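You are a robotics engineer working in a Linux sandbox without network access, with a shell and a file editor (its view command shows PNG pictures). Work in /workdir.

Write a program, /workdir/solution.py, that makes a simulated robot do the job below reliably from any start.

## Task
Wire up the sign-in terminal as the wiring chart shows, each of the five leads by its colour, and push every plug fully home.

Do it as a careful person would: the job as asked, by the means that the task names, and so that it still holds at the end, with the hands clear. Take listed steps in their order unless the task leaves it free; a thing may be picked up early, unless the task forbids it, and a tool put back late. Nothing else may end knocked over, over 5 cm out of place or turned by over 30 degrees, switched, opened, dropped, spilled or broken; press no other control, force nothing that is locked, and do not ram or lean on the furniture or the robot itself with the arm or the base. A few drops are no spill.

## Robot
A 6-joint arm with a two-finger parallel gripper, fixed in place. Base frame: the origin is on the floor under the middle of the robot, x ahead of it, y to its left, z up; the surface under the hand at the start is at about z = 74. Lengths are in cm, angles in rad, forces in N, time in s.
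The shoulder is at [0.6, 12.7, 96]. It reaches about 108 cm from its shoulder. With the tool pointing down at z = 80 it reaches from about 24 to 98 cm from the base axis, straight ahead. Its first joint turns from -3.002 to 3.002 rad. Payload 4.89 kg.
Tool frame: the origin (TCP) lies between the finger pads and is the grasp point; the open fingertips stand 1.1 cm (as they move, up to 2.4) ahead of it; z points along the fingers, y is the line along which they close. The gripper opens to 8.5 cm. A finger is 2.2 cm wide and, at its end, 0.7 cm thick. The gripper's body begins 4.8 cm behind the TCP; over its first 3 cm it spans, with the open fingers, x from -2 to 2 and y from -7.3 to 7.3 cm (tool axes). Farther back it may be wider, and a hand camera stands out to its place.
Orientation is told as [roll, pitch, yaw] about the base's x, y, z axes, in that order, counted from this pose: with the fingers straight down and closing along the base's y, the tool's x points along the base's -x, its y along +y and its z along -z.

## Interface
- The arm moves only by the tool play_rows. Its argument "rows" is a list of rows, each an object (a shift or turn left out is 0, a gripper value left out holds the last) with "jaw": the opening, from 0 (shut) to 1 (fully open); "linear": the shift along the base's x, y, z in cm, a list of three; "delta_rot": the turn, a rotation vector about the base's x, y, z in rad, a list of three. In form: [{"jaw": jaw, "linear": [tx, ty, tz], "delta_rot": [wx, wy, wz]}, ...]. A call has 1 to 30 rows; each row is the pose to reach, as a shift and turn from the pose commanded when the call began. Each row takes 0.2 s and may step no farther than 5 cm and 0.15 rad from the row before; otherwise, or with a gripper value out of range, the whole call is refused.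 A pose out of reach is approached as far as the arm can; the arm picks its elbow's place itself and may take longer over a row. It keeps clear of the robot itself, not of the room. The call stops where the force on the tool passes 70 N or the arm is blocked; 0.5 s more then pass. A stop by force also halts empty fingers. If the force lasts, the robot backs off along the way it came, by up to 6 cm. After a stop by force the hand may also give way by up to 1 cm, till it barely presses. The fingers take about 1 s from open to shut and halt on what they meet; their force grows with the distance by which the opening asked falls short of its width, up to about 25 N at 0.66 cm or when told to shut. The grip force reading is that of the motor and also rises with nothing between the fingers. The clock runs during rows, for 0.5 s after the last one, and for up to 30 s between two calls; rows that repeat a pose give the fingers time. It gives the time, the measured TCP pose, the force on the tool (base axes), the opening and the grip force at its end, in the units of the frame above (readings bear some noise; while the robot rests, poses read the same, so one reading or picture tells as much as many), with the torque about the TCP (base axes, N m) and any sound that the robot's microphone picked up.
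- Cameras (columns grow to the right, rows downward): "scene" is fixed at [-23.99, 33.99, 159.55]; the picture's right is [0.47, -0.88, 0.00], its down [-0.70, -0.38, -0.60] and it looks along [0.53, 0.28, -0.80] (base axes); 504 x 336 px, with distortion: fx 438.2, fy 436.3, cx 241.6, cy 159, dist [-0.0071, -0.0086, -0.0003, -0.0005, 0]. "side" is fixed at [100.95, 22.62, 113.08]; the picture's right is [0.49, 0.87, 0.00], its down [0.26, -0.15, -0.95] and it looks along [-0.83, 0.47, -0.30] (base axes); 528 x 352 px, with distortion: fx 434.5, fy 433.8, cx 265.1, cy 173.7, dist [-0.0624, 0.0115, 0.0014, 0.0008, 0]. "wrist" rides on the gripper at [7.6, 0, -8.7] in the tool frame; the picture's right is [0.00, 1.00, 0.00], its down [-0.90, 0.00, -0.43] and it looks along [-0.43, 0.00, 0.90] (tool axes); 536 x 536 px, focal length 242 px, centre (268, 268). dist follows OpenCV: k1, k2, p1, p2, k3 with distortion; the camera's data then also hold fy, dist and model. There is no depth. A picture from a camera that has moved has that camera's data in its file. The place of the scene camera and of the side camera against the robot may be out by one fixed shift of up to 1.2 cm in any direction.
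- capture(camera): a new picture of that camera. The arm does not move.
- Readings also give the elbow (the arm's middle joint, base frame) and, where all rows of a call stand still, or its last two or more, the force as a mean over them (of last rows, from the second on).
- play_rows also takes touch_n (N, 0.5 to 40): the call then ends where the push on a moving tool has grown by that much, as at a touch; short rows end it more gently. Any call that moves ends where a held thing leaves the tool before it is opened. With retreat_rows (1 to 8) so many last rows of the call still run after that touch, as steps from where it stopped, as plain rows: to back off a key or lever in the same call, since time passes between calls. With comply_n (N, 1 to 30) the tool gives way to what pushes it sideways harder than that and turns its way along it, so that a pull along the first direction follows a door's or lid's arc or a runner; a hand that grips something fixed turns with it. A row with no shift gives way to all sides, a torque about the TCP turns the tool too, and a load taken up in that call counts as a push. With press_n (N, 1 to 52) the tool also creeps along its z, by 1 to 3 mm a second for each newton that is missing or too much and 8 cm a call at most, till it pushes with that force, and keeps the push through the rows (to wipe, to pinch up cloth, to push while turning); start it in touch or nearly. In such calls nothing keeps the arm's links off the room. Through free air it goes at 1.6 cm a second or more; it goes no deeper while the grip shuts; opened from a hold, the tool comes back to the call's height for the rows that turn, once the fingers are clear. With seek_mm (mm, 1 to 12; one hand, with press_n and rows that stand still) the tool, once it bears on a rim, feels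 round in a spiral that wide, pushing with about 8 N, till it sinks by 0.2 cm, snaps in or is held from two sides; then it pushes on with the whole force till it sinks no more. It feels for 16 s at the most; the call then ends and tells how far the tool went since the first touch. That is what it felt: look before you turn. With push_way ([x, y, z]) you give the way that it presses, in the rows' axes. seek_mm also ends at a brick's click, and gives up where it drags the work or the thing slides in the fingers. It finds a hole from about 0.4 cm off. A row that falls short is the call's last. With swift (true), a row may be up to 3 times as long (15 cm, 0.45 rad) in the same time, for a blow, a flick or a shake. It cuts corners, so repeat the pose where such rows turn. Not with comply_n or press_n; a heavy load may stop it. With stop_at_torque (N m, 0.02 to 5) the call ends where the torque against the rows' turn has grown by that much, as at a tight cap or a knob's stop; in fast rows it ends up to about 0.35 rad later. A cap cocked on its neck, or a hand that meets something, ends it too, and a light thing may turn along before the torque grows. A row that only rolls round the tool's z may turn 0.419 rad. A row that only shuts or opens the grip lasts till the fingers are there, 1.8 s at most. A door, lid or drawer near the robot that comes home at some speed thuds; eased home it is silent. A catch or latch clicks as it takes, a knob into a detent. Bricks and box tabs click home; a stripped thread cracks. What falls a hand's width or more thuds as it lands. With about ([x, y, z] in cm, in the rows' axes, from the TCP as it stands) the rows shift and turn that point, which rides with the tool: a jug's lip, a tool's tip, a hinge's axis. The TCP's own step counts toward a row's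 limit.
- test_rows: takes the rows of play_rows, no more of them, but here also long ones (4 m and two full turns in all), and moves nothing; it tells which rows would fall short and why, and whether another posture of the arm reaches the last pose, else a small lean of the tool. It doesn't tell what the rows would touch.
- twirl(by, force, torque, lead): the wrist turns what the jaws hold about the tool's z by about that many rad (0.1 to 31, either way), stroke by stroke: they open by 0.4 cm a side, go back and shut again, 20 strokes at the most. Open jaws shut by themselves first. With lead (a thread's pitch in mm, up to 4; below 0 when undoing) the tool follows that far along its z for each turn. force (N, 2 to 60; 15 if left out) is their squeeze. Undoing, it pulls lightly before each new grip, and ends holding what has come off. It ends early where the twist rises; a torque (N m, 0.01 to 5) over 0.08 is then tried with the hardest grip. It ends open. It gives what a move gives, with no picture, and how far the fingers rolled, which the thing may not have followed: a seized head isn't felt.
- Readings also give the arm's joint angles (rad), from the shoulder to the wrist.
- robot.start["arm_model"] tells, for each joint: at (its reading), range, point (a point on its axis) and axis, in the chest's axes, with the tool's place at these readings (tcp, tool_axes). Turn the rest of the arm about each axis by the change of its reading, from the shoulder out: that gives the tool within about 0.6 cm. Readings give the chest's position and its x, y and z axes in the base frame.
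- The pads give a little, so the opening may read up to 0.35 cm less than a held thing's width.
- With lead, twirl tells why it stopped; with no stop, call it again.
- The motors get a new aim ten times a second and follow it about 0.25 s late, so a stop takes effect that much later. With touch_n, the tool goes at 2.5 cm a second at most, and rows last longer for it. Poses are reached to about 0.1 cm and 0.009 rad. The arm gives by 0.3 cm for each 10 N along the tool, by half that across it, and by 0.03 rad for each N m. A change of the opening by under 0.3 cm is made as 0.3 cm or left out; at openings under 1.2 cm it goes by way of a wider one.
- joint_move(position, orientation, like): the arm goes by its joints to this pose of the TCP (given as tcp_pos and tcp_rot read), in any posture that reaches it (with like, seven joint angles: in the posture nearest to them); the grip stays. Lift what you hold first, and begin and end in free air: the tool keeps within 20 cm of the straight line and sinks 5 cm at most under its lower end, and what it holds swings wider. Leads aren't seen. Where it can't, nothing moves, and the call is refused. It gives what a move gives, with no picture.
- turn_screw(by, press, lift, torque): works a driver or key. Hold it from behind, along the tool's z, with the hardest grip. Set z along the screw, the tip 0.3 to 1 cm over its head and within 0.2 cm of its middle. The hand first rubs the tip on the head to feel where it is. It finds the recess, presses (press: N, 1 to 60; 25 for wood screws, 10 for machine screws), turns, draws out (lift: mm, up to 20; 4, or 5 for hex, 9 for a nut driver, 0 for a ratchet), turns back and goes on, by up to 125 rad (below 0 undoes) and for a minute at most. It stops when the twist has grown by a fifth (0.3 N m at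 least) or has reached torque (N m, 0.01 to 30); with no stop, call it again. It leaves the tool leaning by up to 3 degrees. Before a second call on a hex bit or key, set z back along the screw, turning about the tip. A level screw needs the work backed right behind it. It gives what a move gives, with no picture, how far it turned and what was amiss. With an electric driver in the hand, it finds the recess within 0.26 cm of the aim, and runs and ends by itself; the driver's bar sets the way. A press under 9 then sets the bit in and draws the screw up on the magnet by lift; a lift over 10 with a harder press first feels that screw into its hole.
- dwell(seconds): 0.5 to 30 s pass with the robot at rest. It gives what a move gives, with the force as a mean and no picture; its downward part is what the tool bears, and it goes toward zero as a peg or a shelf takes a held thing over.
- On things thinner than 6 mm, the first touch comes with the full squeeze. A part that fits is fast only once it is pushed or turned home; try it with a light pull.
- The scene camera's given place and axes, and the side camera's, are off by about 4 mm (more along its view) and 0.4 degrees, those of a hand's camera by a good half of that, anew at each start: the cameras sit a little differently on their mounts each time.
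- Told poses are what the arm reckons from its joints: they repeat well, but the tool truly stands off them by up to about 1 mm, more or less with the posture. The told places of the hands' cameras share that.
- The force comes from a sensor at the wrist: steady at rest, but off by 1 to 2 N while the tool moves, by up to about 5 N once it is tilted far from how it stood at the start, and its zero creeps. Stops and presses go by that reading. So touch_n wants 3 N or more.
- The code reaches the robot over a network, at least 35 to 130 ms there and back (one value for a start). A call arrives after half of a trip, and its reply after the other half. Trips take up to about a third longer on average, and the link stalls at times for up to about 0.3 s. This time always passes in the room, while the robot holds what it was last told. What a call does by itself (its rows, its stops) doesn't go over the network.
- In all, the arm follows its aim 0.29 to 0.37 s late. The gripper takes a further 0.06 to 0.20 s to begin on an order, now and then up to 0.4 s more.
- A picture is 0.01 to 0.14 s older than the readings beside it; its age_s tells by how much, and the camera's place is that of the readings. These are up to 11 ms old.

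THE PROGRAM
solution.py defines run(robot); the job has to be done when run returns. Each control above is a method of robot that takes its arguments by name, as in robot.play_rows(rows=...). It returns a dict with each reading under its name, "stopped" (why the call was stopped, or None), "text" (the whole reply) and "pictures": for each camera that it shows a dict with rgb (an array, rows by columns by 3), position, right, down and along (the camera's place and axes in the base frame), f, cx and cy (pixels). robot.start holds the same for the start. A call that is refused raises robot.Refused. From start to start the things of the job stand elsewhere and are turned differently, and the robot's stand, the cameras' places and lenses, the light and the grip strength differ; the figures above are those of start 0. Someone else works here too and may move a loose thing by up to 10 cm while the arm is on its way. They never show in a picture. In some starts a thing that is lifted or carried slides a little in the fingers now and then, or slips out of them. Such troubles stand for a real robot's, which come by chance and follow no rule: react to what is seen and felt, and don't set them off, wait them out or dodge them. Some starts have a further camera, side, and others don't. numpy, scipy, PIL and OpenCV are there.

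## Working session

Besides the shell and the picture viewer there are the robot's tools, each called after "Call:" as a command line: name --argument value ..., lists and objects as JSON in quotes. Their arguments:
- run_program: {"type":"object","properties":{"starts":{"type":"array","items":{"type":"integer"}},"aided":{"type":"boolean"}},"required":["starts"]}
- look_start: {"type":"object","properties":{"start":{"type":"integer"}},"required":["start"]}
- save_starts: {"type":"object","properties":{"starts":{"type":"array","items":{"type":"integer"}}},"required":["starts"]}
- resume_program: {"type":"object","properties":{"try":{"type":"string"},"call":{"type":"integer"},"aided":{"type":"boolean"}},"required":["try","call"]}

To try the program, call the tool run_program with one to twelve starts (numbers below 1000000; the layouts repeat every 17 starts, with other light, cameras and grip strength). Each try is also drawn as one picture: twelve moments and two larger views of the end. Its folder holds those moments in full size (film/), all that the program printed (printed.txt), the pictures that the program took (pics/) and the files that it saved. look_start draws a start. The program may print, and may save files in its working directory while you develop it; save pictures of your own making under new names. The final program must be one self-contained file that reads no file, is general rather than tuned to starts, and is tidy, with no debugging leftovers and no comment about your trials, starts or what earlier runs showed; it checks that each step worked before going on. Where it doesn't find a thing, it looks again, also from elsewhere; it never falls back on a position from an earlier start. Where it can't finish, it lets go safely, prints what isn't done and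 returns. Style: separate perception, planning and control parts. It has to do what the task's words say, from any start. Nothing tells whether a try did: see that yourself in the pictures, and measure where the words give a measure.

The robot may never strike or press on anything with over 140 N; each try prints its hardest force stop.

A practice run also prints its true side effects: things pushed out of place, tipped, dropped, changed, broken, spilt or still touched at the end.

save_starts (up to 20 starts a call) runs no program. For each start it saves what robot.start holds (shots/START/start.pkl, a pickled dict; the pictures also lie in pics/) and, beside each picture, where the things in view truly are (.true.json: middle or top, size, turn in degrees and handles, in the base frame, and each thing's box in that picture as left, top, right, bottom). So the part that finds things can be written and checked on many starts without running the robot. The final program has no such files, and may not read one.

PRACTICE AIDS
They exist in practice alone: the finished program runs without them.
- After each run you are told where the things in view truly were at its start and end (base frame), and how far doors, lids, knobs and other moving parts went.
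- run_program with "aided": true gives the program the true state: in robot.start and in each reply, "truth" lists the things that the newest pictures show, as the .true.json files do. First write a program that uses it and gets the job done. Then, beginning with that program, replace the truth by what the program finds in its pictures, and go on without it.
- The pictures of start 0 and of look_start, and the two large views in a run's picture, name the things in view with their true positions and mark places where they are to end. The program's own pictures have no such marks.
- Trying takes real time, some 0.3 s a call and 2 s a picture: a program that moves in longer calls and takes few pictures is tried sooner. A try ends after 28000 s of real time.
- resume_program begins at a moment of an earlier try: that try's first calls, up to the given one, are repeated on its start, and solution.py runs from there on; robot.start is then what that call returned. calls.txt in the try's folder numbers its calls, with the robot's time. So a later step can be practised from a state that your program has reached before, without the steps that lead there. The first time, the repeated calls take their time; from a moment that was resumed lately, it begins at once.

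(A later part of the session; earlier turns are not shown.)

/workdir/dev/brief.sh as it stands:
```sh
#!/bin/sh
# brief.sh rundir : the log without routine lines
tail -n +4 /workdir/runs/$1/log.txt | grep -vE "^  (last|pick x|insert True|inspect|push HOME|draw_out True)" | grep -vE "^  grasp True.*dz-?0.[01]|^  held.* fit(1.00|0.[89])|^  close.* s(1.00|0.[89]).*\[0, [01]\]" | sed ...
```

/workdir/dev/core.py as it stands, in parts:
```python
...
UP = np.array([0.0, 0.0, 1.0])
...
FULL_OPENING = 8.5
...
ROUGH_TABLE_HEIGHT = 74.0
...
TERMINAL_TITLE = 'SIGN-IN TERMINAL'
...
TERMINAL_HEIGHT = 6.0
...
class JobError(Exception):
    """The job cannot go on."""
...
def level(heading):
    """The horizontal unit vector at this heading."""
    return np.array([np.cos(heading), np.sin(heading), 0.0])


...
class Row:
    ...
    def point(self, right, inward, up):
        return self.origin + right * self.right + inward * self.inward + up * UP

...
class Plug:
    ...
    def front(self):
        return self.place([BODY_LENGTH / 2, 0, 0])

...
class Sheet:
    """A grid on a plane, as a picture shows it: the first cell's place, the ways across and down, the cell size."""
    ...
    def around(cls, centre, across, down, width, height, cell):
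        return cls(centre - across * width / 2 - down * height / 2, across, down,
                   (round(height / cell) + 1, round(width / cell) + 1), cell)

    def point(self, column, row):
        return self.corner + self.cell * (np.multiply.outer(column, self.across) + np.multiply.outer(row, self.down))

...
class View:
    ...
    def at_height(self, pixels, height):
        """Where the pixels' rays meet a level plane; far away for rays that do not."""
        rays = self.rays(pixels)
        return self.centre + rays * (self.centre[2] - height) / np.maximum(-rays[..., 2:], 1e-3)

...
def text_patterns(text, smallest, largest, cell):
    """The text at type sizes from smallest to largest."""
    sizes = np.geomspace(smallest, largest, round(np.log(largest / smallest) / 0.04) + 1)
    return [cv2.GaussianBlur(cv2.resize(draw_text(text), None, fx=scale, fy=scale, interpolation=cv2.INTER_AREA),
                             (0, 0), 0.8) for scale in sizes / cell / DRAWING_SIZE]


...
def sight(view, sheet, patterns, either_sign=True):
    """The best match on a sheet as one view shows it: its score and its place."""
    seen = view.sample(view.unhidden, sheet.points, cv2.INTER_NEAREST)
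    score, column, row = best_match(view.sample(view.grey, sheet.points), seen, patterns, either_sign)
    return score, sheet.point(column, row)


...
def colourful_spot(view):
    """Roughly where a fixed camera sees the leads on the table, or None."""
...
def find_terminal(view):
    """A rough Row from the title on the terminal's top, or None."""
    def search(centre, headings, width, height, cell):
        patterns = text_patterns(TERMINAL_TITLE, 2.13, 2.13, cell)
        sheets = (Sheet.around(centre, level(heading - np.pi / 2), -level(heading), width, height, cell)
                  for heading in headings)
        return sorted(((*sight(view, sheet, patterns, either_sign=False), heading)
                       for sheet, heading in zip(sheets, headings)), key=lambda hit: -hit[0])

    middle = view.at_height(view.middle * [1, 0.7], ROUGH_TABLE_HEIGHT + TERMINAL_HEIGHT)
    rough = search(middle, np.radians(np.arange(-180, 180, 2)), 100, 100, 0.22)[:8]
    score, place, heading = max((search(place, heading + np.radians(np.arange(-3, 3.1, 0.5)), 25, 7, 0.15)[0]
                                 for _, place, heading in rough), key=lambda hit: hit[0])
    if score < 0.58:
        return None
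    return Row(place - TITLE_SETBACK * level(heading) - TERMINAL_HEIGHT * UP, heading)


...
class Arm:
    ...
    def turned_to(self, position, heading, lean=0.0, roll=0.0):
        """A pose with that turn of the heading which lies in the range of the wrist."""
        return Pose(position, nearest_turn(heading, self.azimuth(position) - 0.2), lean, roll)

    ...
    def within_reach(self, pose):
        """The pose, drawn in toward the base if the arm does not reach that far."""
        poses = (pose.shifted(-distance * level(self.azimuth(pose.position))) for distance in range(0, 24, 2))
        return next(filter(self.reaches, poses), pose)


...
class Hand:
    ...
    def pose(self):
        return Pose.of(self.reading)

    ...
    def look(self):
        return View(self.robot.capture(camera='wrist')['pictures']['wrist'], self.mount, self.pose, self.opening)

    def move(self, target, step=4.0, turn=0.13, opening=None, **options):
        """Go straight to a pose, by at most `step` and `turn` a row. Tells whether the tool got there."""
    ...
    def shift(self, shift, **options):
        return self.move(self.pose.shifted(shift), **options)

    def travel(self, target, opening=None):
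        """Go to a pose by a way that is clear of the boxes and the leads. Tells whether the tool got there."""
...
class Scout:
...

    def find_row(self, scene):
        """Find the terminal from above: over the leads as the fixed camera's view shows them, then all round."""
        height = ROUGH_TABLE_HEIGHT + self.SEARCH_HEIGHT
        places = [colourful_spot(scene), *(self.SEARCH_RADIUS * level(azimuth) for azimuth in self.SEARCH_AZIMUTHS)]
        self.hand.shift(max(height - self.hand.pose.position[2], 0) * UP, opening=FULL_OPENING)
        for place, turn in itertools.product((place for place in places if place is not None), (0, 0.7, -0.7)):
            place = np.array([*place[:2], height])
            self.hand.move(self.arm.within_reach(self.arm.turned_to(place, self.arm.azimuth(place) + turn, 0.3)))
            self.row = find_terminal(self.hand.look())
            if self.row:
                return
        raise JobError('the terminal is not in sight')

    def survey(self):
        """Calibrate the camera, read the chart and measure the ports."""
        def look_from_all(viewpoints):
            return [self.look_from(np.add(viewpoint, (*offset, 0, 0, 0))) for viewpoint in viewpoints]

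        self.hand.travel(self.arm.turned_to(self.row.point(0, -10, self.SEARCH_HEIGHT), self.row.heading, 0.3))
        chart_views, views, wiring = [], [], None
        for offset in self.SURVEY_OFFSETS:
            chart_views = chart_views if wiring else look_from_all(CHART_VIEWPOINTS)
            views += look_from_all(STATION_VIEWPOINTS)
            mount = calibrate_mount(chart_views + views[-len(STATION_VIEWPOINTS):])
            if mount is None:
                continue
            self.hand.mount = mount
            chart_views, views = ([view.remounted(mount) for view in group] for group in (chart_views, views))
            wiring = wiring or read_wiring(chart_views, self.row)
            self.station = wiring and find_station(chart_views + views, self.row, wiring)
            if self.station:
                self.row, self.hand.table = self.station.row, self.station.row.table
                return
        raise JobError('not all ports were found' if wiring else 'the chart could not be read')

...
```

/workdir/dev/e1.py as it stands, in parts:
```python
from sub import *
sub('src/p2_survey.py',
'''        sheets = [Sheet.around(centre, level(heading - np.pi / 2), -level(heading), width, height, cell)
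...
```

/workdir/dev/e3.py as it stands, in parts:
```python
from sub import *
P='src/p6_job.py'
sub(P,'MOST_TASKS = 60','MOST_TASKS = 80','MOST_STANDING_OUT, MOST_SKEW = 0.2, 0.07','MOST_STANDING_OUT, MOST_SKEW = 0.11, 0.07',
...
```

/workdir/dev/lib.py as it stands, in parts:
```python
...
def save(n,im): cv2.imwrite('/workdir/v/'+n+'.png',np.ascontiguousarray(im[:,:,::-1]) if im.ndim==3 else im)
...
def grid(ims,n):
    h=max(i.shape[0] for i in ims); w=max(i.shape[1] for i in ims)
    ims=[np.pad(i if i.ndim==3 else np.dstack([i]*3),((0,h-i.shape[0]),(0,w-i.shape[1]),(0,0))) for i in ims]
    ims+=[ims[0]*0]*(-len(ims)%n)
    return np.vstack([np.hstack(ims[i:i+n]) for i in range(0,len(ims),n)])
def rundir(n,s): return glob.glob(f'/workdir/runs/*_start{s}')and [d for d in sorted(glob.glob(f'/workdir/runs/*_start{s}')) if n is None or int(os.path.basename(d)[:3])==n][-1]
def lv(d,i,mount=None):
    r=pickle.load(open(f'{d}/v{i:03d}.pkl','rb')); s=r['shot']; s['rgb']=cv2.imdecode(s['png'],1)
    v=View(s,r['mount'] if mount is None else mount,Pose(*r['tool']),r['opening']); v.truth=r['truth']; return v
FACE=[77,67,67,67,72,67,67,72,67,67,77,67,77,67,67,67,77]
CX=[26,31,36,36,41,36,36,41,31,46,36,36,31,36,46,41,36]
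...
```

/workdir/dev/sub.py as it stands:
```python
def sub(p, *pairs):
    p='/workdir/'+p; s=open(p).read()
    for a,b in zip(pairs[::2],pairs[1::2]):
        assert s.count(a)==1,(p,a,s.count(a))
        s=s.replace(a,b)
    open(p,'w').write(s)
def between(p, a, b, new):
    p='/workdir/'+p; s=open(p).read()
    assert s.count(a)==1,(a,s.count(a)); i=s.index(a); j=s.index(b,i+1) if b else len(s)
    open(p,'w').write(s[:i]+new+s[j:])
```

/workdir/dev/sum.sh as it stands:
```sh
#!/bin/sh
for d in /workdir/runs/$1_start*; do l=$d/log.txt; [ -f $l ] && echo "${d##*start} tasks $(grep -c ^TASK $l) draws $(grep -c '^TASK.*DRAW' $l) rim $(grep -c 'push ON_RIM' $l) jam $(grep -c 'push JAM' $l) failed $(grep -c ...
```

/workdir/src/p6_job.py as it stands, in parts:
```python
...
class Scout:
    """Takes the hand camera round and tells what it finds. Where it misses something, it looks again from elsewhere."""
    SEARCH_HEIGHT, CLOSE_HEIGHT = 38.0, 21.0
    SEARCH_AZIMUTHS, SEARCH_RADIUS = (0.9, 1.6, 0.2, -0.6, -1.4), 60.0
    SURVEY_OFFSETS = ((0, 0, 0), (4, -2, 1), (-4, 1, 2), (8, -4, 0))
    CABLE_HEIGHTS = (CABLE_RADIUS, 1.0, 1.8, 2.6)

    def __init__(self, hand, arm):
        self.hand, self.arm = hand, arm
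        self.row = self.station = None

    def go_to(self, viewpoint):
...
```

```bash
cd /workdir/dev; ./sum.sh 032; cat ../runs/032_start133/log.txt | cut -c1-200; ls ../runs/032_start133/v*.pkl | wc -l; python - <<'E'
from lib import *
d=rundir(32,133)
save('o',grid([lv(d,i).rgb for i in (1,2,14,15,27,28)],3))
E
```

```text
120 tasks 18 draws 8 rim 0 jam 1 failed 0 heard 0 reseat 0 carries 0 putback 0 stop 0 END t1202 v146 cpu124 []
121 tasks 14 draws 4 rim 0 jam 0 failed 0 heard 0 reseat 0 carries 0 putback 0 stop 0 END t928 v124 cpu104 []
123 tasks 25 draws 14 rim 4 jam 1 failed 0 heard 0 reseat 0 carries 0 putback 0 stop 0 END t1518 v184 cpu165 []
127 tasks 20 draws 9 rim 0 jam 0 failed 0 heard 0 reseat 0 carries 0 putback 0 stop 0 END t1191 v155 cpu138 []
128 tasks 23 draws 11 rim 0 jam 0 failed 0 heard 0 reseat 0 carries 0 putback 0 stop 0 END t1293 v171 cpu143 []
129 tasks 15 draws 4 rim 0 jam 0 failed 0 heard 0 reseat 0 carries 1 putback 1 stop 0 END t962 v134 cpu102 []
130 tasks 20 draws 9 rim 0 jam 0 failed 0 heard 0 reseat 0 carries 0 putback 0 stop 0 END t1184 v157 cpu128 []
131 tasks 17 draws 7 rim 0 jam 0 failed 0 heard 0 reseat 0 carries 0 putback 0 stop 0 END t1106 v139 cpu113 []
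132 tasks 23 draws 12 rim 0 jam 0 failed 0 heard 0 reseat 0 carries 0 putback 0 stop 0 END t1280 v173 cpu151 []
133 tasks 0 draws 0 rim 0 jam 0 failed 0 heard 0 reseat 0 carries 0 putback 0 stop 0 END t89 v53 cpu28 None
134 tasks 19 draws 9 rim 0 jam 0 failed 0 heard 0 reseat 0 carries 0 putback 0 stop 0 END t1146 v156 cpu140 []
135 tasks 18 draws 8 rim 0 jam 0 failed 0 heard 0 reseat 0 carries 0 putback 0 stop 0 END t1096 v144 cpu118 []
   move short t13 v1 [ 66.59 116.93 112.  ] -1.56 at [ 70.47  63.33 112.01] 0.34  ['out of reach, approached as far as the arm can: row 3 (row 3: joint 3 at its end (1 is at the shoulder); short by 0.
   move short t15 v1 [ 61.65 110.46  99.69] -1.56 at [ 70.09  64.41 111.68] 0.3  ['out of reach, approached as far as the arm can: row 1 (row 1: joint 3 at its end (1 is at the shoulder); short by 2.0
   move short t16 v2 [ 72.51 111.71  98.26] -1.66 at [ 70.03  65.18 111.32] 0.26  ['out of reach, approached as far as the arm can: row 1 (row 1: joint 3 at its end (1 is at the shoulder); short by 2.
   move short t17 v3 [ 91.77 112.99  96.47] -1.26 at [ 70.06  65.26 111.13] 0.25  ['out of reach, approached as far as the arm can: row 1 (row 1: joint 3 at its end (1 is at the shoulder); short by 3.
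   move short t18 v4 [103.3  112.58  95.63] -1.66 at [ 70.15  65.38 111.07] 0.24  ['out of reach, approached as far as the arm can: row 1 (row 1: joint 3 at its end (1 is at the shoulder); short by 3.
   move short t19 v5 [ 97.32 113.51  85.5 ] -1.86 at [ 70.12  65.56 110.85] 0.23  ['out of reach, approached as far as the arm can: row 1 (row 1: joint 3 at its end (1 is at the shoulder); short by 3.
   move short t20 v6 [ 88.39 113.02  85.5 ] -1.21 at [ 70.23  65.77 110.69] 0.23  ['out of reach, approached as far as the arm can: row 1 (row 1: joint 3 at its end (1 is at the shoulder); short by 3.
   move short t21 v7 [ 72.39 112.69  85.5 ] -1.86 at [ 70.19  66.13 110.37] 0.21  ['out of reach, approached as far as the arm can: row 1 (row 1: joint 3 at its end (1 is at the shoulder); short by 2.
   move short t22 v8 [ 60.87 112.59  85.5 ] -1.26 at [ 69.82  66.8  109.84] 0.18  ['out of reach, approached as far as the arm can: row 1 (row 1: joint 3 at its end (1 is at the shoulder); short by 3.
   move short t24 v9 [ 44.87 112.64  85.5 ] -1.91 at [ 69.16  67.69 109.2 ] 0.13  ['out of reach, approached as far as the arm can: row 1 (row 1: joint 3 at its end (1 is at the shoulder); short by 2.
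   move short t25 v10 [ 35.85 112.7   85.5 ] -1.36 at [ 68.03  69.   108.49] 0.08  ['out of reach, approached as far as the arm can: row 1 (row 1: joint 3 at its end (1 is at the shoulder); short by 1
   move short t26 v11 [ 34.56 113.07  94.47] -1.66 at [ 67.38  69.57 108.11] 0.06  ['out of reach, approached as far as the arm can: row 1 (row 1: joint 3 at its end (1 is at the shoulder); short by 2
   move short t27 v12 [ 49.23 110.73  95.31] -1.86 at [ 67.17  69.83 108.02] 0.04  ['out of reach, approached as far as the arm can: row 1 (row 1: joint 3 at its end (1 is at the shoulder); short by 2
   move short t28 v13 [ 66.65 110.71 102.26] -1.56 at [ 67.14  69.89 107.94] 0.04  ['out of reach, approached as far as the arm can: row 1 (row 1: joint 3 at its end (1 is at the shoulder); short by 2
mount None
   move short t38 v14 [ 57.63 112.42 100.69] -1.56 at [ 66.99  70.19 107.84] 0.02  ['out of reach, approached as far as the arm can: row 1 (row 1: joint 3 at its end (1 is at the shoulder); short by 2
   move short t39 v15 [ 68.49 113.67  99.26] -1.66 at [ 66.96  70.35 107.74] 0.01  ['out of reach, approached as far as the arm can: row 1 (row 1: joint 3 at its end (1 is at the shoulder); short by 3
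   move short t40 v16 [ 87.75 114.96  97.47] -1.26 at [ 66.94  70.46 107.64] 0.0  ['out of reach, approached as far as the arm can: row 1 (row 1: joint 3 at its end (1 is at the shoulder); short by 3.
   move short t41 v17 [ 99.28 114.54  96.63] -1.66 at [ 66.96  70.54 107.55] 0.0  ['out of reach, approached as far as the arm can: row 1 (row 1: joint 3 at its end (1 is at the shoulder); short by 3.
   move short t42 v18 [ 93.3  115.48  86.11] -1.86 at [ 67.01  70.61 107.41] -0.01  ['out of reach, approached as far as the arm can: row 1 (row 1: joint 3 at its end (1 is at the shoulder); short by 
   move short t43 v19 [ 84.37 114.98  86.33] -1.21 at [ 67.05  70.78 107.25] -0.02  ['out of reach, approached as far as the arm can: row 1 (row 1: joint 3 at its end (1 is at the shoulder); short by 
   move short t44 v20 [ 68.37 114.65  85.89] -1.86 at [ 67.02  70.87 107.13] -0.03  ['out of reach, approached as far as the arm can: row 1 (row 1: joint 3 at its end (1 is at the shoulder); short by 
   move short t46 v21 [ 56.85 114.55  85.89] -1.26 at [ 66.88  71.04 106.9 ] -0.04  ['out of reach, approached as far as the arm can: row 1 (row 1: joint 3 at its end (1 is at the shoulder); short by 
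   move short t47 v22 [ 40.85 114.6   86.33] -1.91 at [ 66.54  71.49 106.7 ] -0.06  ['out of reach, approached as far as the arm can: row 1 (row 1: joint 3 at its end (1 is at the shoulder); short by 
   move short t48 v23 [ 31.83 114.66  86.11] -1.36 at [ 65.86  72.07 106.24] -0.08  ['out of reach, approached as far as the arm can: row 1 (row 1: joint 3 at its end (1 is at the shoulder); short by 
   move short t49 v24 [ 30.55 115.04  95.47] -1.66 at [ 65.17  72.62 105.96] -0.11  ['out of reach, approached as far as the arm can: row 1 (row 1: joint 3 at its end (1 is at the shoulder); short by 
   move short t50 v25 [ 45.21 112.7   96.31] -1.86 at [ 64.93  72.74 105.95] -0.12  ['out of reach, approached as far as the arm can: row 1 (row 1: joint 3 at its end (1 is at the shoulder); short by 
   move short t51 v26 [ 62.63 112.68 103.26] -1.56 at [ 64.93  72.73 105.92] -0.12  ['out of reach, approached as far as the arm can: row 1 (row 1: joint 3 at its end (1 is at the shoulder); short by 
mount None
   move short t58 v27 [ 65.66 109.49 101.69] -1.56 at [ 64.81  72.94 105.79] -0.13  ['out of reach, approached as far as the arm can: row 1 (row 1: joint 3 at its end (1 is at the shoulder); short by 
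   move short t60 v28 [ 76.52 110.74 100.26] -1.66 at [ 64.83  72.98 105.77] -0.13  ['out of reach, approached as far as the arm can: row 1 (row 1: joint 3 at its end (1 is at the shoulder); short by 
   move short t61 v29 [ 95.78 112.03  98.47] -1.26 at [ 64.87  73.02 105.71] -0.13  ['out of reach, approached as far as the arm can: row 1 (row 1: joint 3 at its end (1 is at the shoulder); short by 
   move short t62 v30 [107.31 111.61  97.63] -1.66 at [ 64.91  73.12 105.62] -0.15  ['out of reach, approached as far as the arm can: row 1 (row 1: joint 3 at its end (1 is at the shoulder); short by 
   move short t63 v31 [101.33 112.55  87.11] -1.86 at [ 65.07  73.12 105.5 ] -0.15  ['out of reach, approached as far as the arm can: row 1 (row 1: joint 3 at its end (1 is at the shoulder); short by 
   move short t64 v32 [ 92.4  112.05  87.33] -1.21 at [ 65.05  73.13 105.41] -0.16  ['out of reach, approached as far as the arm can: row 1 (row 1: joint 3 at its end (1 is at the shoulder); short by 
   move short t65 v33 [ 76.4  111.72  86.89] -1.86 at [ 65.03  73.29 105.22] -0.17  ['out of reach, approached as far as the arm can: row 1 (row 1: joint 3 at its end (1 is at the shoulder); short by 
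   move short t66 v34 [ 64.88 111.62  86.89] -1.26 at [ 65.01  73.4  105.15] -0.17  ['out of reach, approached as far as the arm can: row 1 (row 1: joint 3 at its end (1 is at the shoulder); short by 
   move short t67 v35 [ 48.88 111.67  87.33] -1.91 at [ 64.73  73.61 104.94] -0.18  ['out of reach, approached as far as the arm can: row 1 (row 1: joint 3 at its end (1 is at the shoulder); short by 
   move short t68 v36 [ 39.86 111.73  87.11] -1.36 at [ 64.43  73.89 104.7 ] -0.2  ['out of reach, approached as far as the arm can: row 1 (row 1: joint 3 at its end (1 is at the shoulder); short by 3
   move short t70 v37 [ 38.57 112.11  96.47] -1.66 at [ 64.19  74.04 104.56] -0.21  ['out of reach, approached as far as the arm can: row 1 (row 1: joint 3 at its end (1 is at the shoulder); short by 
   move short t71 v38 [ 53.24 109.77  97.31] -1.86 at [ 64.08  74.24 104.49] -0.22  ['out of reach, approached as far as the arm can: row 1 (row 1: joint 3 at its end (1 is at the shoulder); short by 
   move short t72 v39 [ 70.65 109.75 104.26] -1.56 at [ 64.07  74.23 104.48] -0.23  ['out of reach, approached as far as the arm can: row 1 (row 1: joint 3 at its end (1 is at the shoulder); short by 
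mount None
   move short t73 v40 [ 53.61 114.39  99.69] -1.56 at [ 63.87  74.34 104.37] -0.24  ['out of reach, approached as far as the arm can: row 1 (row 1: joint 3 at its end (1 is at the shoulder); short by 
   move short t74 v41 [ 64.47 115.64  98.26] -1.66 at [ 63.84  74.45 104.35] -0.24  ['out of reach, approached as far as the arm can: row 1 (row 1: joint 3 at its end (1 is at the shoulder); short by 
   move short t75 v42 [ 83.73 116.92  96.47] -1.26 at [ 63.85  74.52 104.24] -0.24  ['out of reach, approached as far as the arm can: row 1 (row 1: joint 3 at its end (1 is at the shoulder); short by 
   move short t76 v43 [ 95.26 116.51  95.63] -1.66 at [ 63.83  74.5  104.27] -0.24  ['out of reach, approached as far as the arm can: row 1 (row 1: joint 3 at its end (1 is at the shoulder); short by 
   move short t77 v44 [ 89.28 117.44  85.5 ] -1.86 at [ 63.84  74.58 104.16] -0.25  ['out of reach, approached as far as the arm can: row 1 (row 1: joint 3 at its end (1 is at the shoulder); short by 
   move short t78 v45 [ 80.35 116.95  85.5 ] -1.21 at [ 63.89  74.61 104.08] -0.25  ['out of reach, approached as far as the arm can: row 1 (row 1: joint 3 at its end (1 is at the shoulder); short by 
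   move short t79 v46 [ 64.36 116.62  85.5 ] -1.86 at [ 63.85  74.66 104.03] -0.26  ['out of reach, approached as far as the arm can: row 1 (row 1: joint 3 at its end (1 is at the shoulder); short by 
   move short t80 v47 [ 52.83 116.52  85.5 ] -1.26 at [ 63.71  74.83 103.91] -0.26  ['out of reach, approached as far as the arm can: row 1 (row 1: joint 3 at its end (1 is at the shoulder); short by 
   move short t82 v48 [ 36.83 116.57  85.5 ] -1.91 at [ 63.44  75.07 103.72] -0.28  ['out of reach, approached as far as the arm can: row 1 (row 1: joint 3 at its end (1 is at the shoulder); short by 
   move short t83 v49 [ 27.82 116.63  85.5 ] -1.36 at [ 62.71  75.53 103.24] -0.29  ['out of reach, approached as far as the arm can: row 1 (row 1: joint 3 at its end (1 is at the shoulder); short by 
   move short t84 v50 [ 26.53 117.    94.47] -1.66 at [ 62.37  75.71 103.16] -0.3  ['out of reach, approached as far as the arm can: row 1 (row 1: joint 3 at its end (1 is at the shoulder); short by 3
   move short t85 v51 [ 41.2  114.66  95.31] -1.86 at [ 62.22  75.89 103.17] -0.32  ['out of reach, approached as far as the arm can: row 1 (row 1: joint 3 at its end (1 is at the shoulder); short by 
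   move short t86 v52 [ 58.61 114.64 102.26] -1.56 at [ 62.13  75.96 103.06] -0.32  ['out of reach, approached as far as the arm can: row 1 (row 1: joint 3 at its end (1 is at the shoulder); short by 
mount None
  set_down Traceback (most recent call last):
  File "solution.py", line 1796, in run
    scout.survey()
    ~~~~~~~~~~~~^^
  File "solution.py", line 1575, in survey
    raise JobError('not all ports were found' if wiring else 'the chart could not be read')
<run_path>.JobError: the chart could not be read

   move short t89 v53 [ 66.55 122.1   97.93] -1.56 at [ 62.13  75.96 103.06] -0.32  ['out of reach, approached as far as the arm can: row 1 (row 1: joint 3 at its end (1 is at the shoulder); short by 
END t89 v53 cpu28 None
53
```

View /workdir/v/o.png

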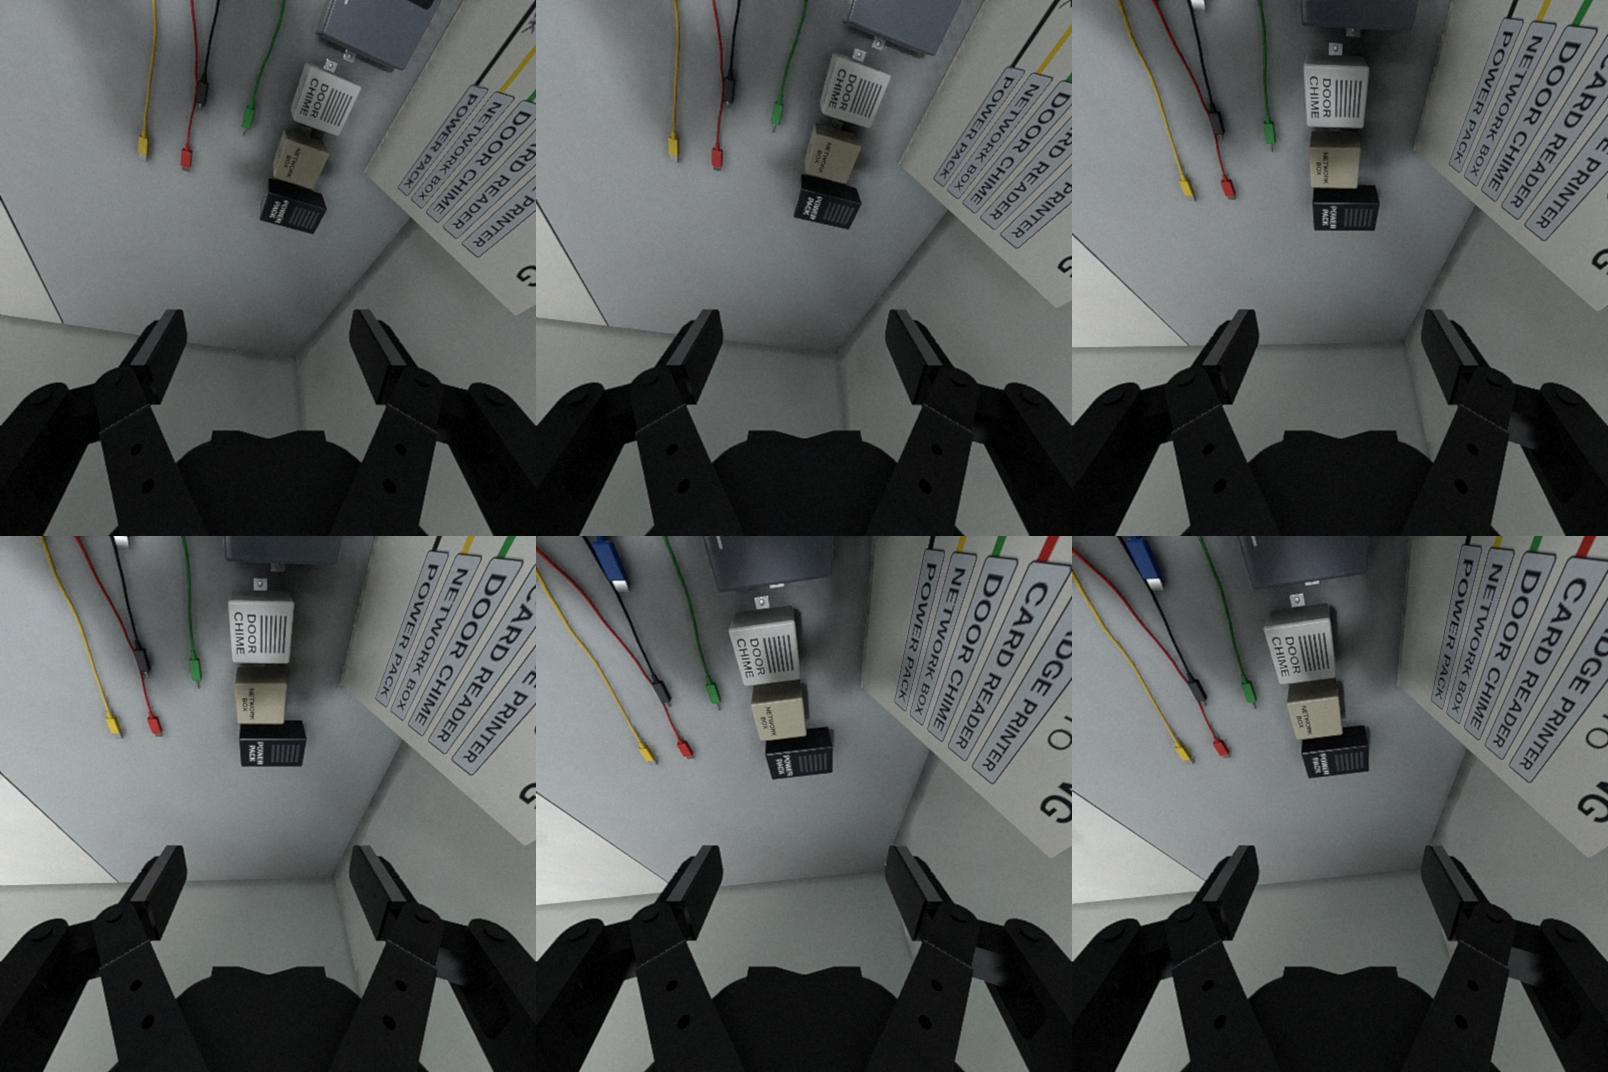

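```bash
cd /workdir/dev && cat > t48.py <<'E'
from lib import *
def cands(view):
    def search(centre, headings, width, height, cell):
        patterns = text_patterns(TERMINAL_TITLE, 2.13, 2.13, cell)
        sheets = (Sheet.around(centre, level(heading - np.pi / 2), -level(heading), width, height, cell) for heading in headings)
        return sorted(((*sight(view, sheet, patterns, either_sign=False), heading) for sheet, heading in zip(sheets, headings)), key=lambda hit: -hit[0])
    middle = view.at_height(view.middle * [1, 0.7], ROUGH_TABLE_HEIGHT + TERMINAL_HEIGHT)
    rough = search(middle, np.radians(np.arange(-180, 180, 2)), 100, 100, 0.22)[:8]
    fine=[search(place, heading + np.radians(np.arange(-3, 3.1, 0.5)), 25, 7, 0.15)[0] for _, place, heading in rough]
    return rough,fine
ims=[]
for d in sorted(glob.glob('/workdir/runs/032_start*'))+sorted(glob.glob('/workdir/runs/026_start1[012][4-9]')):
    v=lv(d,0); r,f=cands(v); s=int(d.split('start')[-1])
    b=max(f,key=lambda h:h[0])
    print(d[-12:],v.tool.position.round(),'%.2f'%v.tool.heading,'best %.2f'%b[0],b[1].round(),round(np.degrees(b[2])),'true',CX[s%17],FACE[s%17]+2,' | ',' '.join('%.2f@%d'%(x[0],np.degrees(x[2])) for x in f))
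    if s in (133,116,128): ims.append(v.rgb)
save('o',grid(ims,3))
E
python t48.py
```

```text
032_start120 [ 18.  47. 112.] 1.32 best 0.94 [31. 69. 80.] 90 true 31 69  |  0.93@90 0.94@90 0.94@90 0.65@-90 0.90@91 0.65@-90 0.88@89 0.65@-90
032_start121 [ 42.  52. 112.] 0.98 best 0.96 [36. 69. 80.] 90 true 36 69  |  0.95@90 0.95@90 0.96@90 0.64@-90 0.90@91 0.56@-91 0.90@89 0.64@-90
032_start123 [ 56.  49. 112.] 0.78 best 0.95 [41. 74. 80.] 90 true 41 74  |  0.95@90 0.95@90 0.95@90 0.62@-90 0.90@91 0.89@89 0.62@-90 0.62@-90
032_start127 [ 34.  47. 112.] 1.03 best 0.93 [31. 69. 80.] 90 true 31 69  |  0.93@90 0.93@90 0.93@90 0.62@-89 0.90@91 0.62@-89 0.85@89 0.49@-28
032_start128 [ 55.  54. 112.] 0.84 best 0.95 [46. 69. 80.] 90 true 46 69  |  0.94@90 0.94@90 0.95@90 0.62@-90 0.89@91 0.63@-90 0.88@89 0.48@-25
032_start129 [ 49.  65. 112.] 0.99 best 0.95 [36. 79. 80.] 90 true 36 79  |  0.95@89 0.95@89 0.95@89 0.64@-90 0.92@89 0.86@91 0.63@-90 0.64@-90
032_start130 [ 50.  49. 112.] 0.84 best 0.95 [36. 69. 80.] 90 true 36 69  |  0.95@90 0.95@90 0.95@90 0.62@-90 0.89@91 0.62@-90 0.89@89 0.62@-90
032_start131 [ 27.  59. 112.] 1.23 best 0.90 [31. 78. 80.] 90 true 31 79  |  0.90@89 0.89@89 0.90@89 0.63@-90 0.57@-88 0.87@89 0.63@-90 0.49@-22
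032_start132 [ 55.  57. 112.] 0.86 best 0.57 [ 47. 104.  80.] -84 true 36 69  |  0.56@-84 0.55@95 0.57@-84 0.55@95 0.47@-6 0.51@89 0.57@-84 0.46@-6
032_start133 [ 71.  54. 112.] 0.69 best 0.60 [ 67. 105.  80.] -90 true 46 69  |  0.59@90 0.60@-89 0.60@-89 0.60@90 0.60@90 0.60@-89 0.45@-10 0.45@-10
032_start134 [ 63.  57. 112.] 0.79 best 0.51 [ 58. 104.  80.] 94 true 41 69  |  0.51@94 0.51@-86 0.47@-12 0.51@94 0.50@89 0.46@-12 0.49@89 0.41@2
032_start135 [ 30.  62. 112.] 1.20 best 0.95 [36. 79. 80.] 90 true 36 79  |  0.94@90 0.95@90 0.95@90 0.65@-90 0.59@94 0.59@-85 0.58@-85 0.66@-90
026_start104 [ 33.  51. 112.] 1.09 best 0.95 [36. 69. 80.] 89 true 36 69  |  0.95@89 0.95@89 0.95@89 0.65@-90 0.65@-90 0.92@89 0.85@91 0.65@-90
026_start106 [ 43.  57. 112.] 1.00 best 0.93 [41. 74. 80.] 90 true 41 74  |  0.93@90 0.93@90 0.93@90 0.67@-90 0.90@91 0.67@-90 0.89@89 0.67@-90
026_start116 [ 77.  52. 112.] 0.63 best 0.45 [72. 90. 80.] -4 true 46 69  |  0.45@-3 0.40@-90 0.45@-3 0.45@-4 0.39@2 0.39@2 0.39@1 0.38@3
026_start119 [ 30.  68. 112.] 1.23 best 0.95 [26. 79. 80.] 90 true 26 79  |  0.95@89 0.95@89 0.95@89 0.60@93 0.64@-90 0.61@-87 0.60@-87 0.92@89
026_start124 [ 42.  51. 112.] 0.96 best 0.86 [36. 69. 80.] 90 true 36 69  |  0.86@90 0.85@90 0.86@90 0.59@-90 0.44@-88 0.78@91 0.47@-85 0.81@89
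026_start125 [ 40.  49. 112.] 0.97 best 0.94 [36. 69. 80.] 90 true 36 69  |  0.94@90 0.93@90 0.94@90 0.65@-90 0.90@89 0.89@91 0.65@-90 0.49@-22
026_start126 [ 42.  59. 112.] 1.02 best 0.93 [41. 74. 80.] 90 true 41 74  |  0.93@90 0.93@90 0.93@90 0.58@-91 0.62@-90 0.86@91 0.53@-28 0.58@88
026_start127 [ 34.  51. 112.] 1.07 best 0.94 [31. 69. 80.] 90 true 31 69  |  0.93@90 0.93@90 0.94@90 0.62@-89 0.90@91 0.62@-89 0.46@-28 0.47@-29
```

View /workdir/v/o.png

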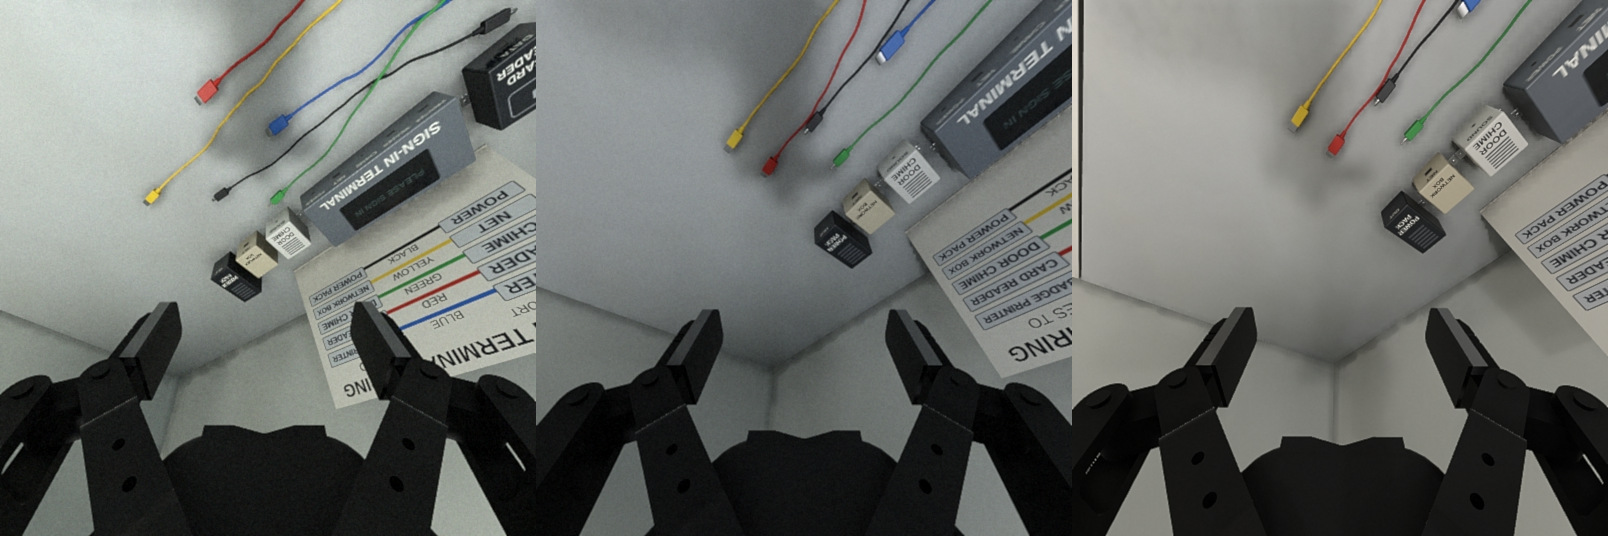

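```bash
cd /workdir/dev && cat > e6.py <<'E'
from sub import *
sub('src/p2_survey.py',
'''    """A rough Row from the title on the terminal's top, or None."""''','''    """A rough Row from the title on the terminal's top, or None. The terminal's front has to face the robot."""''',
'''    rough = search(middle, np.radians(np.arange(-180, 180, 2)), 100, 100, 0.22)[:8]
''','''    rough = search(middle, np.arctan2(middle[1], middle[0]) + np.radians(np.arange(-110, 111, 2)), 110, 110, 0.22)[:8]
''','if score < 0.58:','if score < 0.72:')
between('src/p6_job.py','    def find_row','    def survey','''    def seek_terminal(self, place, heading):
        """A rough Row as it is seen from high over a place, or None."""
        place = np.array([*place[:2], ROUGH_TABLE_HEIGHT + self.SEARCH_HEIGHT])
        self.hand.shift(max(place[2] - self.hand.pose.position[2], 0) * UP, opening=FULL_OPENING)
        self.hand.move(self.arm.within_reach(self.arm.turned_to(place, heading, 0.3)))
        return find_terminal(self.hand.look())

    def find_row(self, scene):
        """Seek the terminal where the fixed camera shows the leads, then all round; confirm it from its front."""
        spot = colourful_spot(scene)
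        azimuths = self.SEARCH_AZIMUTHS if spot is None else (np.arctan2(spot[1], spot[0]), *self.SEARCH_AZIMUTHS)
        for azimuth, turn in itertools.product(azimuths, (0, 0.7, -0.7)):
            row = self.seek_terminal(self.SEARCH_RADIUS * level(azimuth), azimuth + turn)
            self.row = row and self.seek_terminal(row.point(0, -14, 0), row.heading)
            if self.row:
                return
        raise JobError('the terminal is not in sight')

''')
sub('src/p6_job.py','''        self.hand.travel(self.arm.turned_to(self.row.point(0, -10, self.SEARCH_HEIGHT), self.row.heading, 0.3))
''','')
E
python e6.py; cat > t49.py <<'E'
from lib import *
import core
orig=core.Row
for d in sorted(glob.glob('/workdir/runs/02[356]_start*'))+sorted(glob.glob('/workdir/runs/01[5-9]_start*')):
    try: v=lv(d,0)
    except Exception as e: continue
    s=int(d.split('start')[-1])
    sc=[]
    bm=core.sight
    def spy(*a,**k):
        r=bm(*a,**k); sc.append(r[0]); return r
    core.sight=spy
    r=find_terminal(v); core.sight=bm
    print(d[-12:],v.tool.position.round()[:2],'%.2f'%max(sc[-104:]),r and (r.origin[:2]-[CX[s%17],FACE[s%17]]).round(1),r and round(np.degrees(r.heading),1),flush=True)
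E
python t49.py
```

```text
023_start102 [39. 69.] 0.94 [0. 0.] 90.0
023_start105 [-4. 63.] 0.48 None None
023_start109 [56. 59.] 0.94 [-0.   0.1] 89.9
023_start110 [17. 54.] 0.93 [-0.1  0.1] 90.0
023_start114 [50. 60.] 0.92 [ 0.  -0.2] 89.9
023_start116 [77. 52.] 0.45 None None
025_start103 [37. 54.] 0.95 [0.1 0.3] 90.2
025_start104 [33. 51.] 0.95 [0.3 0.3] 89.5
025_start106 [43. 57.] 0.93 [-0.2  0.2] 90.2
025_start107 [49. 52.] 0.90 [ 0.7 -0.4] 89.9
025_start108 [28. 48.] 0.93 [-0.1 -0.2] 90.2
025_start111 [27. 57.] 0.92 [-0.2  0. ] 90.1
025_start112 [43. 57.] 0.93 [-0.2  0.3] 90.0
025_start113 [34. 58.] 0.96 [ 0.  -0.1] 90.1
025_start115 [48. 55.] 0.90 [0.3 0.1] 90.2
025_start117 [59. 57.] 0.90 [-0.3  0.1] 90.2
025_start118 [48. 61.] 0.94 [-0.7  0.1] 90.4
026_start104 [33. 51.] 0.95 [0.3 0.3] 89.5
026_start106 [43. 57.] 0.93 [-0.3  0.2] 90.1
026_start116 [77. 52.] 0.45 None None
026_start119 [30. 68.] 0.95 [0.1 0.1] 89.6
026_start120 [35. 55.] 0.96 [0.1 0.1] 90.1
026_start121 [35. 53.] 0.95 [-0.1  0.4] 89.9
026_start122 [38. 58.] 0.96 [-0.4 -0.2] 90.1
026_start123 [24. 26.] 0.40 None None
026_start124 [42. 51.] 0.85 [-0.1 -0.2] 89.7
026_start125 [40. 49.] 0.94 [0.4 0.2] 90.0
026_start126 [42. 59.] 0.93 [-0.3 -0. ] 89.8
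026_start127 [34. 51.] 0.93 [-0.  -0.3] 90.3
s/016_start0 [32. 64.] 0.95 [0.2 0.5] 90.7
/016_start12 [37. 62.] 0.92 [0.3 0.3] 90.2
s/016_start3 [37. 59.] 0.93 [ 0.2 -0.1] 90.5
s/016_start9 [36. 54.] 0.94 [0. 0.] 89.8
```

```bash
cd /workdir/dev && sed -i 's/-0.6, -1.4), 60.0/-0.6, -1.4), 66.0/' ../src/p6_job.py && grep -n SEARCH_RADIUS ../src/p6_job.py; for s in 123 128 132; do echo "== $s"; ./brief.sh 032_start$s 190 | grep -v drawplan; done
```

```text
20:    SEARCH_AZIMUTHS, SEARCH_RADIUS = (0.9, 1.6, 0.2, -0.6, -1.4), 66.0
62:            row = self.seek_terminal(self.SEARCH_RADIUS * level(azimuth), azimuth + turn)
== 123
TASK t69 v16 DOOR CHIME DRAW green [ 7.6 -1.1 0.8] h17 r1 s0.97 seen 10 of 10 sb0
TASK t116 v21 POWER DRAW black [-14.8 -3.6 0.5] h173 r-2 s1.00 seen 10 of 10 sb0
TASK t162 v26 POWER PACK DRAW black [35.9 -4.1 0.5] h-6 r-3 s1.00 seen 10 of 10 sb1
 grasp False lean0.15 roll0.15 dz0.06 w 0.0 29.5
TASK t199 v31 POWER PACK DRAW black [35.8 -4.2 0.5] h-7 r-2 s1.00 seen 10 of 10 sb2
TASK t246 v36 DOOR CHIME connect green [ 17.5 -10.8 0.6] h83 r-1 s1.00 seen 10 of 10 sb1
TASK t312 v44 CHIME connect green [-16.5 -11.5 0.6] h151 r1 s1.00 seen 9 of 9 sb0
TASK t384 v52 BADGE PRINTER connect blue [-33.8 -12.4 0.6] h-179 r0 s1.00 seen 8 of 8 sb0
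TASK t451 v60 PRINTER DRAW blue [ 6.3 -17.8 0.7] h5 r0 s0.71 seen 7 of 7 sb0
TASK t494 v65 PRINTER connect blue [ -4.6 -18.8 0.6] h-12 r-3 s1.00 seen 7 of 7 sb1
TASK t558 v75 PRINTER DRAW blue [-26.1 -21.3 0.9] h25 r-2 s0.79 seen 6 of 7 sb2
TASK t602 v80 PRINTER DRAW blue [-32.4 -24.3 0.6] h24 r0 s1.00 seen 7 of 7 sb3
TASK t647 v85 PRINTER connect blue [-21.4 -25.4 0.6] h94 r0 s1.00 seen 7 of 7 sb4
 push ON_RIM [0.01 0.17] r-0 -1.19/2 -0.77/2 -0.77/6 -0.77/11 -0.76/15 -0.70/5
 push ON_RIM [ 0.04 -0.29] r-0 -1.26/2 -0.84/2 -0.84/6 -0.84/8 -0.85/13 -0.84/18 -0.85/8
TASK t744 v93 POWER PACK connect black [ 10.5 -17.2 0.7] h9 r-2 s0.92 seen 6 of 6 sb3
 held t780 v99 x-0.11 z2.86 lean24.4 s1.00 fit0.62 rise -0 y0.01 w 1.4
TASK t821 v101 POWER DRAW black [ 0.8 -15.6 0.7] h142 r-2 s1.00 seen 5 of 5 sb0
TASK t865 v106 POWER DRAW black [ 21.8 -22.4 0.6] h136 r-0 s1.00 seen 5 of 5 sb1
TASK t905 v111 POWER DRAW black [ 28.1 -23.2 0.6] h140 r-1 s1.00 seen 5 of 5 sb2
TASK t944 v116 POWER connect black [ 27.6 -17.8 0.6] h80 r0 s1.00 seen 5 of 5 sb3
TASK t1014 v124 CARD READER connect red [-15.2 -23.8 0.7] h158 r0 s1.00 seen 4 of 4 sb0
 held t1036 v129 x-0.37 z2.48 lean5.4 s0.74 fit0.74 rise 7 y-0.04 w 1.68
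 held t1043 v130 x-0.37 z2.50 lean4.8 s0.75 fit0.75 rise 0 y-0.01 w 1.73
 push ON_RIM [-0.04 -0.07] r-1 -1.09/2 -0.84/5 -0.83/8 -0.83/10 -0.83/14 -0.83/9
 push ON_RIM [-0.01 -0.31] r-0 -1.10/2 -0.83/3 -0.83/7 -0.82/9 -0.82/14 -0.83/9
 push JAMMED [0.02 0.36] r-1 -0.80/2 -0.76/4 -0.67/5 -0.59/7 -0.57/9 -0.56/13 -0.50/14 -0.47/16 -0.43/19 -0.41/21 -0.37/25 -0.31/28 -0.31/13
TASK t1129 v132 READER DRAW red [ 19.3 -13.9 0.6] h9 r0 s0.97 seen 3 of 3 sb0
TASK t1170 v137 READER DRAW red [ 12.4 -15.1 0.9] h19 r-0 s0.92 seen 3 of 3 sb1
TASK t1211 v142 READER connect red [ -2.8 -19.7 0.7] h19 r1 s1.00 seen 3 of 3 sb2
TASK t1275 v150 NETWORK BOX connect yellow [ 15.8 -25.7 0.6] h-9 r0 s1.00 seen 2 of 2 sb0
TASK t1348 v158 NET DRAW yellow [-12.3 -13. 0.6] h177 r1 s0.99 seen 1 of 1 sb0
TASK t1386 v163 NET DRAW yellow [ -5.4 -13.1 0.6] h155 r-1 s0.93 seen 1 of 1 sb1
TASK t1432 v168 NET connect yellow [ 14.6 -23. 0.6] h151 r0 s1.00 seen 1 of 1 sb2
END t1518 v184 cpu165 []
== 128
TASK t68 v16 DOOR CHIME DRAW green [15.5 -2.8 0.6] h4 r-2 s1.00 seen 10 of 10 sb0
TASK t115 v21 POWER DRAW black [-20.6 -2.4 0.7] h148 r-0 s0.97 seen 10 of 10 sb0
TASK t158 v26 DOOR CHIME connect green [ -4.5 -12.3 0.8] h78 r-4 s1.00 seen 10 of 10 sb1
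TASK t229 v34 CHIME connect green [-19.6 -8.3 0.7] h150 r-1 s1.00 seen 9 of 9 sb0
TASK t301 v42 BADGE PRINTER connect blue [-35.3 -5.8 0.6] h166 r-0 s1.00 seen 8 of 8 sb0
TASK t364 v50 PRINTER DRAW blue [ 7. -15.9 0.7] h-15 r-2 s0.95 seen 7 of 7 sb0
TASK t410 v55 PRINTER DRAW blue [-13.8 -18.2 0.7] h-3 r-1 s0.97 seen 7 of 7 sb1
TASK t450 v60 PRINTER connect blue [-24.9 -18.9 0.6] h-10 r-0 s0.91 seen 7 of 7 sb2
 grasp True lean0.21 roll0.00 dz0.58 w 0.14 6.3
 pick None
TASK t488 v66 PRINTER connect blue [-24.3 -18.2 0.6] h-3 r1 s0.90 seen 7 of 7 sb3
 grasp True lean0.21 roll0.00 dz0.86 w 0.36 19.4
 move short t519 v70 [19.85 48.69 82.77] -0.07 at [19.79 48.74 81.96] -0.07 [] [0.0, 0.3, 0.2]
 pick None
TASK t527 v72 PRINTER DRAW blue [-23.9 -18.4 0.6] h-2 r1 s0.90 seen 7 of 7 sb4
TASK t567 v77 PRINTER DRAW blue [-30.4 -18. 0.6] h34 r-0 s0.94 seen 7 of 7 sb5
TASK t608 v82 PRINTER connect blue [-30.2 -24.2 0.6] h93 r1 s1.00 seen 7 of 7 sb6
TASK t676 v90 POWER DRAW black [-32.6 -8. 0.6] h96 r-1 s1.00 seen 6 of 6 sb1
TASK t713 v95 POWER PACK DRAW black [ -2.2 -12.6 0.6] h23 r1 s1.00 seen 6 of 6 sb2
TASK t750 v100 POWER PACK connect black [ -7.8 -16.2 0.8] h38 r-5 s1.00 seen 6 of 6 sb3
 held t792 v106 x-0.11 z2.69 lean29.6 s1.00 fit0.62 rise -1 y0.05 w 1.4
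TASK t827 v108 POWER DRAW black [ -2.7 -18.6 0.7] h-176 r-1 s0.94 seen 5 of 5 sb0
TASK t866 v113 POWER DRAW black [ 8.3 -18.3 0.7] h167 r1 s0.96 seen 5 of 5 sb1
TASK t911 v118 POWER connect black [ 29.7 -25. 0.6] h128 r-0 s1.00 seen 5 of 5 sb2
TASK t980 v126 NET connect yellow [ 9. -20.6 0.6] h-168 r-1 s0.99 seen 4 of 4 sb0
TASK t1047 v134 NETWORK BOX connect yellow [ 38.9 -22.6 0.6] h-8 r0 s1.00 seen 3 of 3 sb0
TASK t1115 v142 CARD READER DRAW red [ -2.1 -13.6 0.6] h85 r0 s1.00 seen 2 of 2 sb0
TASK t1148 v147 CARD READER connect red [ -4.8 -19.1 0.6] h62 r-1 s1.00 seen 2 of 2 sb1
TASK t1211 v155 READER connect red [ 13.7 -25.4 0.6] h-15 r0 s1.00 seen 1 of 1 sb0
END t1293 v171 cpu143 []
== 132
TASK t75 v17 CHIME DRAW green [-14.9 -3.2 0.6] h176 r-1 s1.00 seen 10 of 10 sb0
TASK t122 v22 BADGE PRINTER connect blue [-30. -9.7 0.6] h156 r-0 s1.00 seen 10 of 10 sb0
TASK t184 v30 PRINTER DRAW blue [ 6.7 -14.6 0.7] h4 r0 s0.92 seen 9 of 9 sb0
TASK t229 v35 PRINTER connect blue [ -4.8 -20.6 0.6] h-2 r0 s1.00 seen 9 of 9 sb1
TASK t293 v43 POWER PACK connect black [ 26.6 -14.7 0.6] h-15 r0 s1.00 seen 8 of 8 sb0
TASK t361 v51 POWER DRAW black [ -2.9 -12.3 0.6] h173 r-1 s1.00 seen 7 of 7 sb0
TASK t405 v56 POWER DRAW black [ 13.3 -10.6 0.6] h163 r1 s1.00 seen 7 of 7 sb1
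TASK t445 v61 POWER DRAW black [ 24.5 -11.3 0.6] h146 r-0 s1.00 seen 7 of 7 sb2
TASK t485 v66 POWER DRAW black [ 30.6 -12.5 0.6] h50 r-0 s0.36 seen 7 of 7 sb3
TASK t527 v71 POWER connect black [ 21.7 -23. 0.6] h110 r-0 s1.00 seen 7 of 7 sb4
TASK t594 v79 CHIME connect green [ -7.8 -21.4 0.7] h176 r1 s0.99 seen 6 of 6 sb1
TASK t663 v87 DOOR CHIME DRAW green [ 34.5 -11.3 0.6] h14 r-1 s0.91 seen 5 of 5 sb0
TASK t703 v92 DOOR CHIME DRAW green [ 28.4 -12. 0.6] h26 r-1 s1.00 seen 5 of 5 sb1
TASK t746 v97 DOOR CHIME connect green [ 16.4 -12.4 0.7] h25 r1 s0.91 seen 5 of 5 sb2
 close green [ 16.3 -12.4 0.6] h25 r1 s0.96 [1, 1]
TASK t791 v105 DOOR CHIME connect green [ 11.2 -16.5 0.7] h33 r1 s0.96 seen 5 of 5 sb3
TASK t857 v113 CARD READER DRAW red [-19.4 -18.8 0.6] h-158 r0 s0.94 seen 4 of 4 sb0
TASK t897 v118 READER DRAW red [32.9 -4. 0.5] h0 r-0 s1.00 seen 4 of 4 sb1
TASK t936 v123 CARD READER connect red [ -5.5 -16.9 0.7] h149 r1 s1.00 seen 4 of 4 sb2
TASK t999 v131 READER DRAW red [ 18.9 -12.3 0.6] h18 r-1 s0.92 seen 3 of 3 sb0
TASK t1038 v136 READER DRAW red [ 9. -13.6 0.6] h22 r0 s1.00 seen 3 of 3 sb1
TASK t1074 v141 READER connect red [ 3.1 -21. 0.7] h71 r-3 s1.00 seen 3 of 3 sb2
TASK t1135 v149 NETWORK BOX connect yellow [ 30. -19.3 0.6] h39 r-0 s1.00 seen 2 of 2 sb0
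TASK t1199 v157 NET connect yellow [ -3.7 -25.6 0.6] h-180 r0 s1.00 seen 1 of 1 sb0
END t1280 v173 cpu151 []
```

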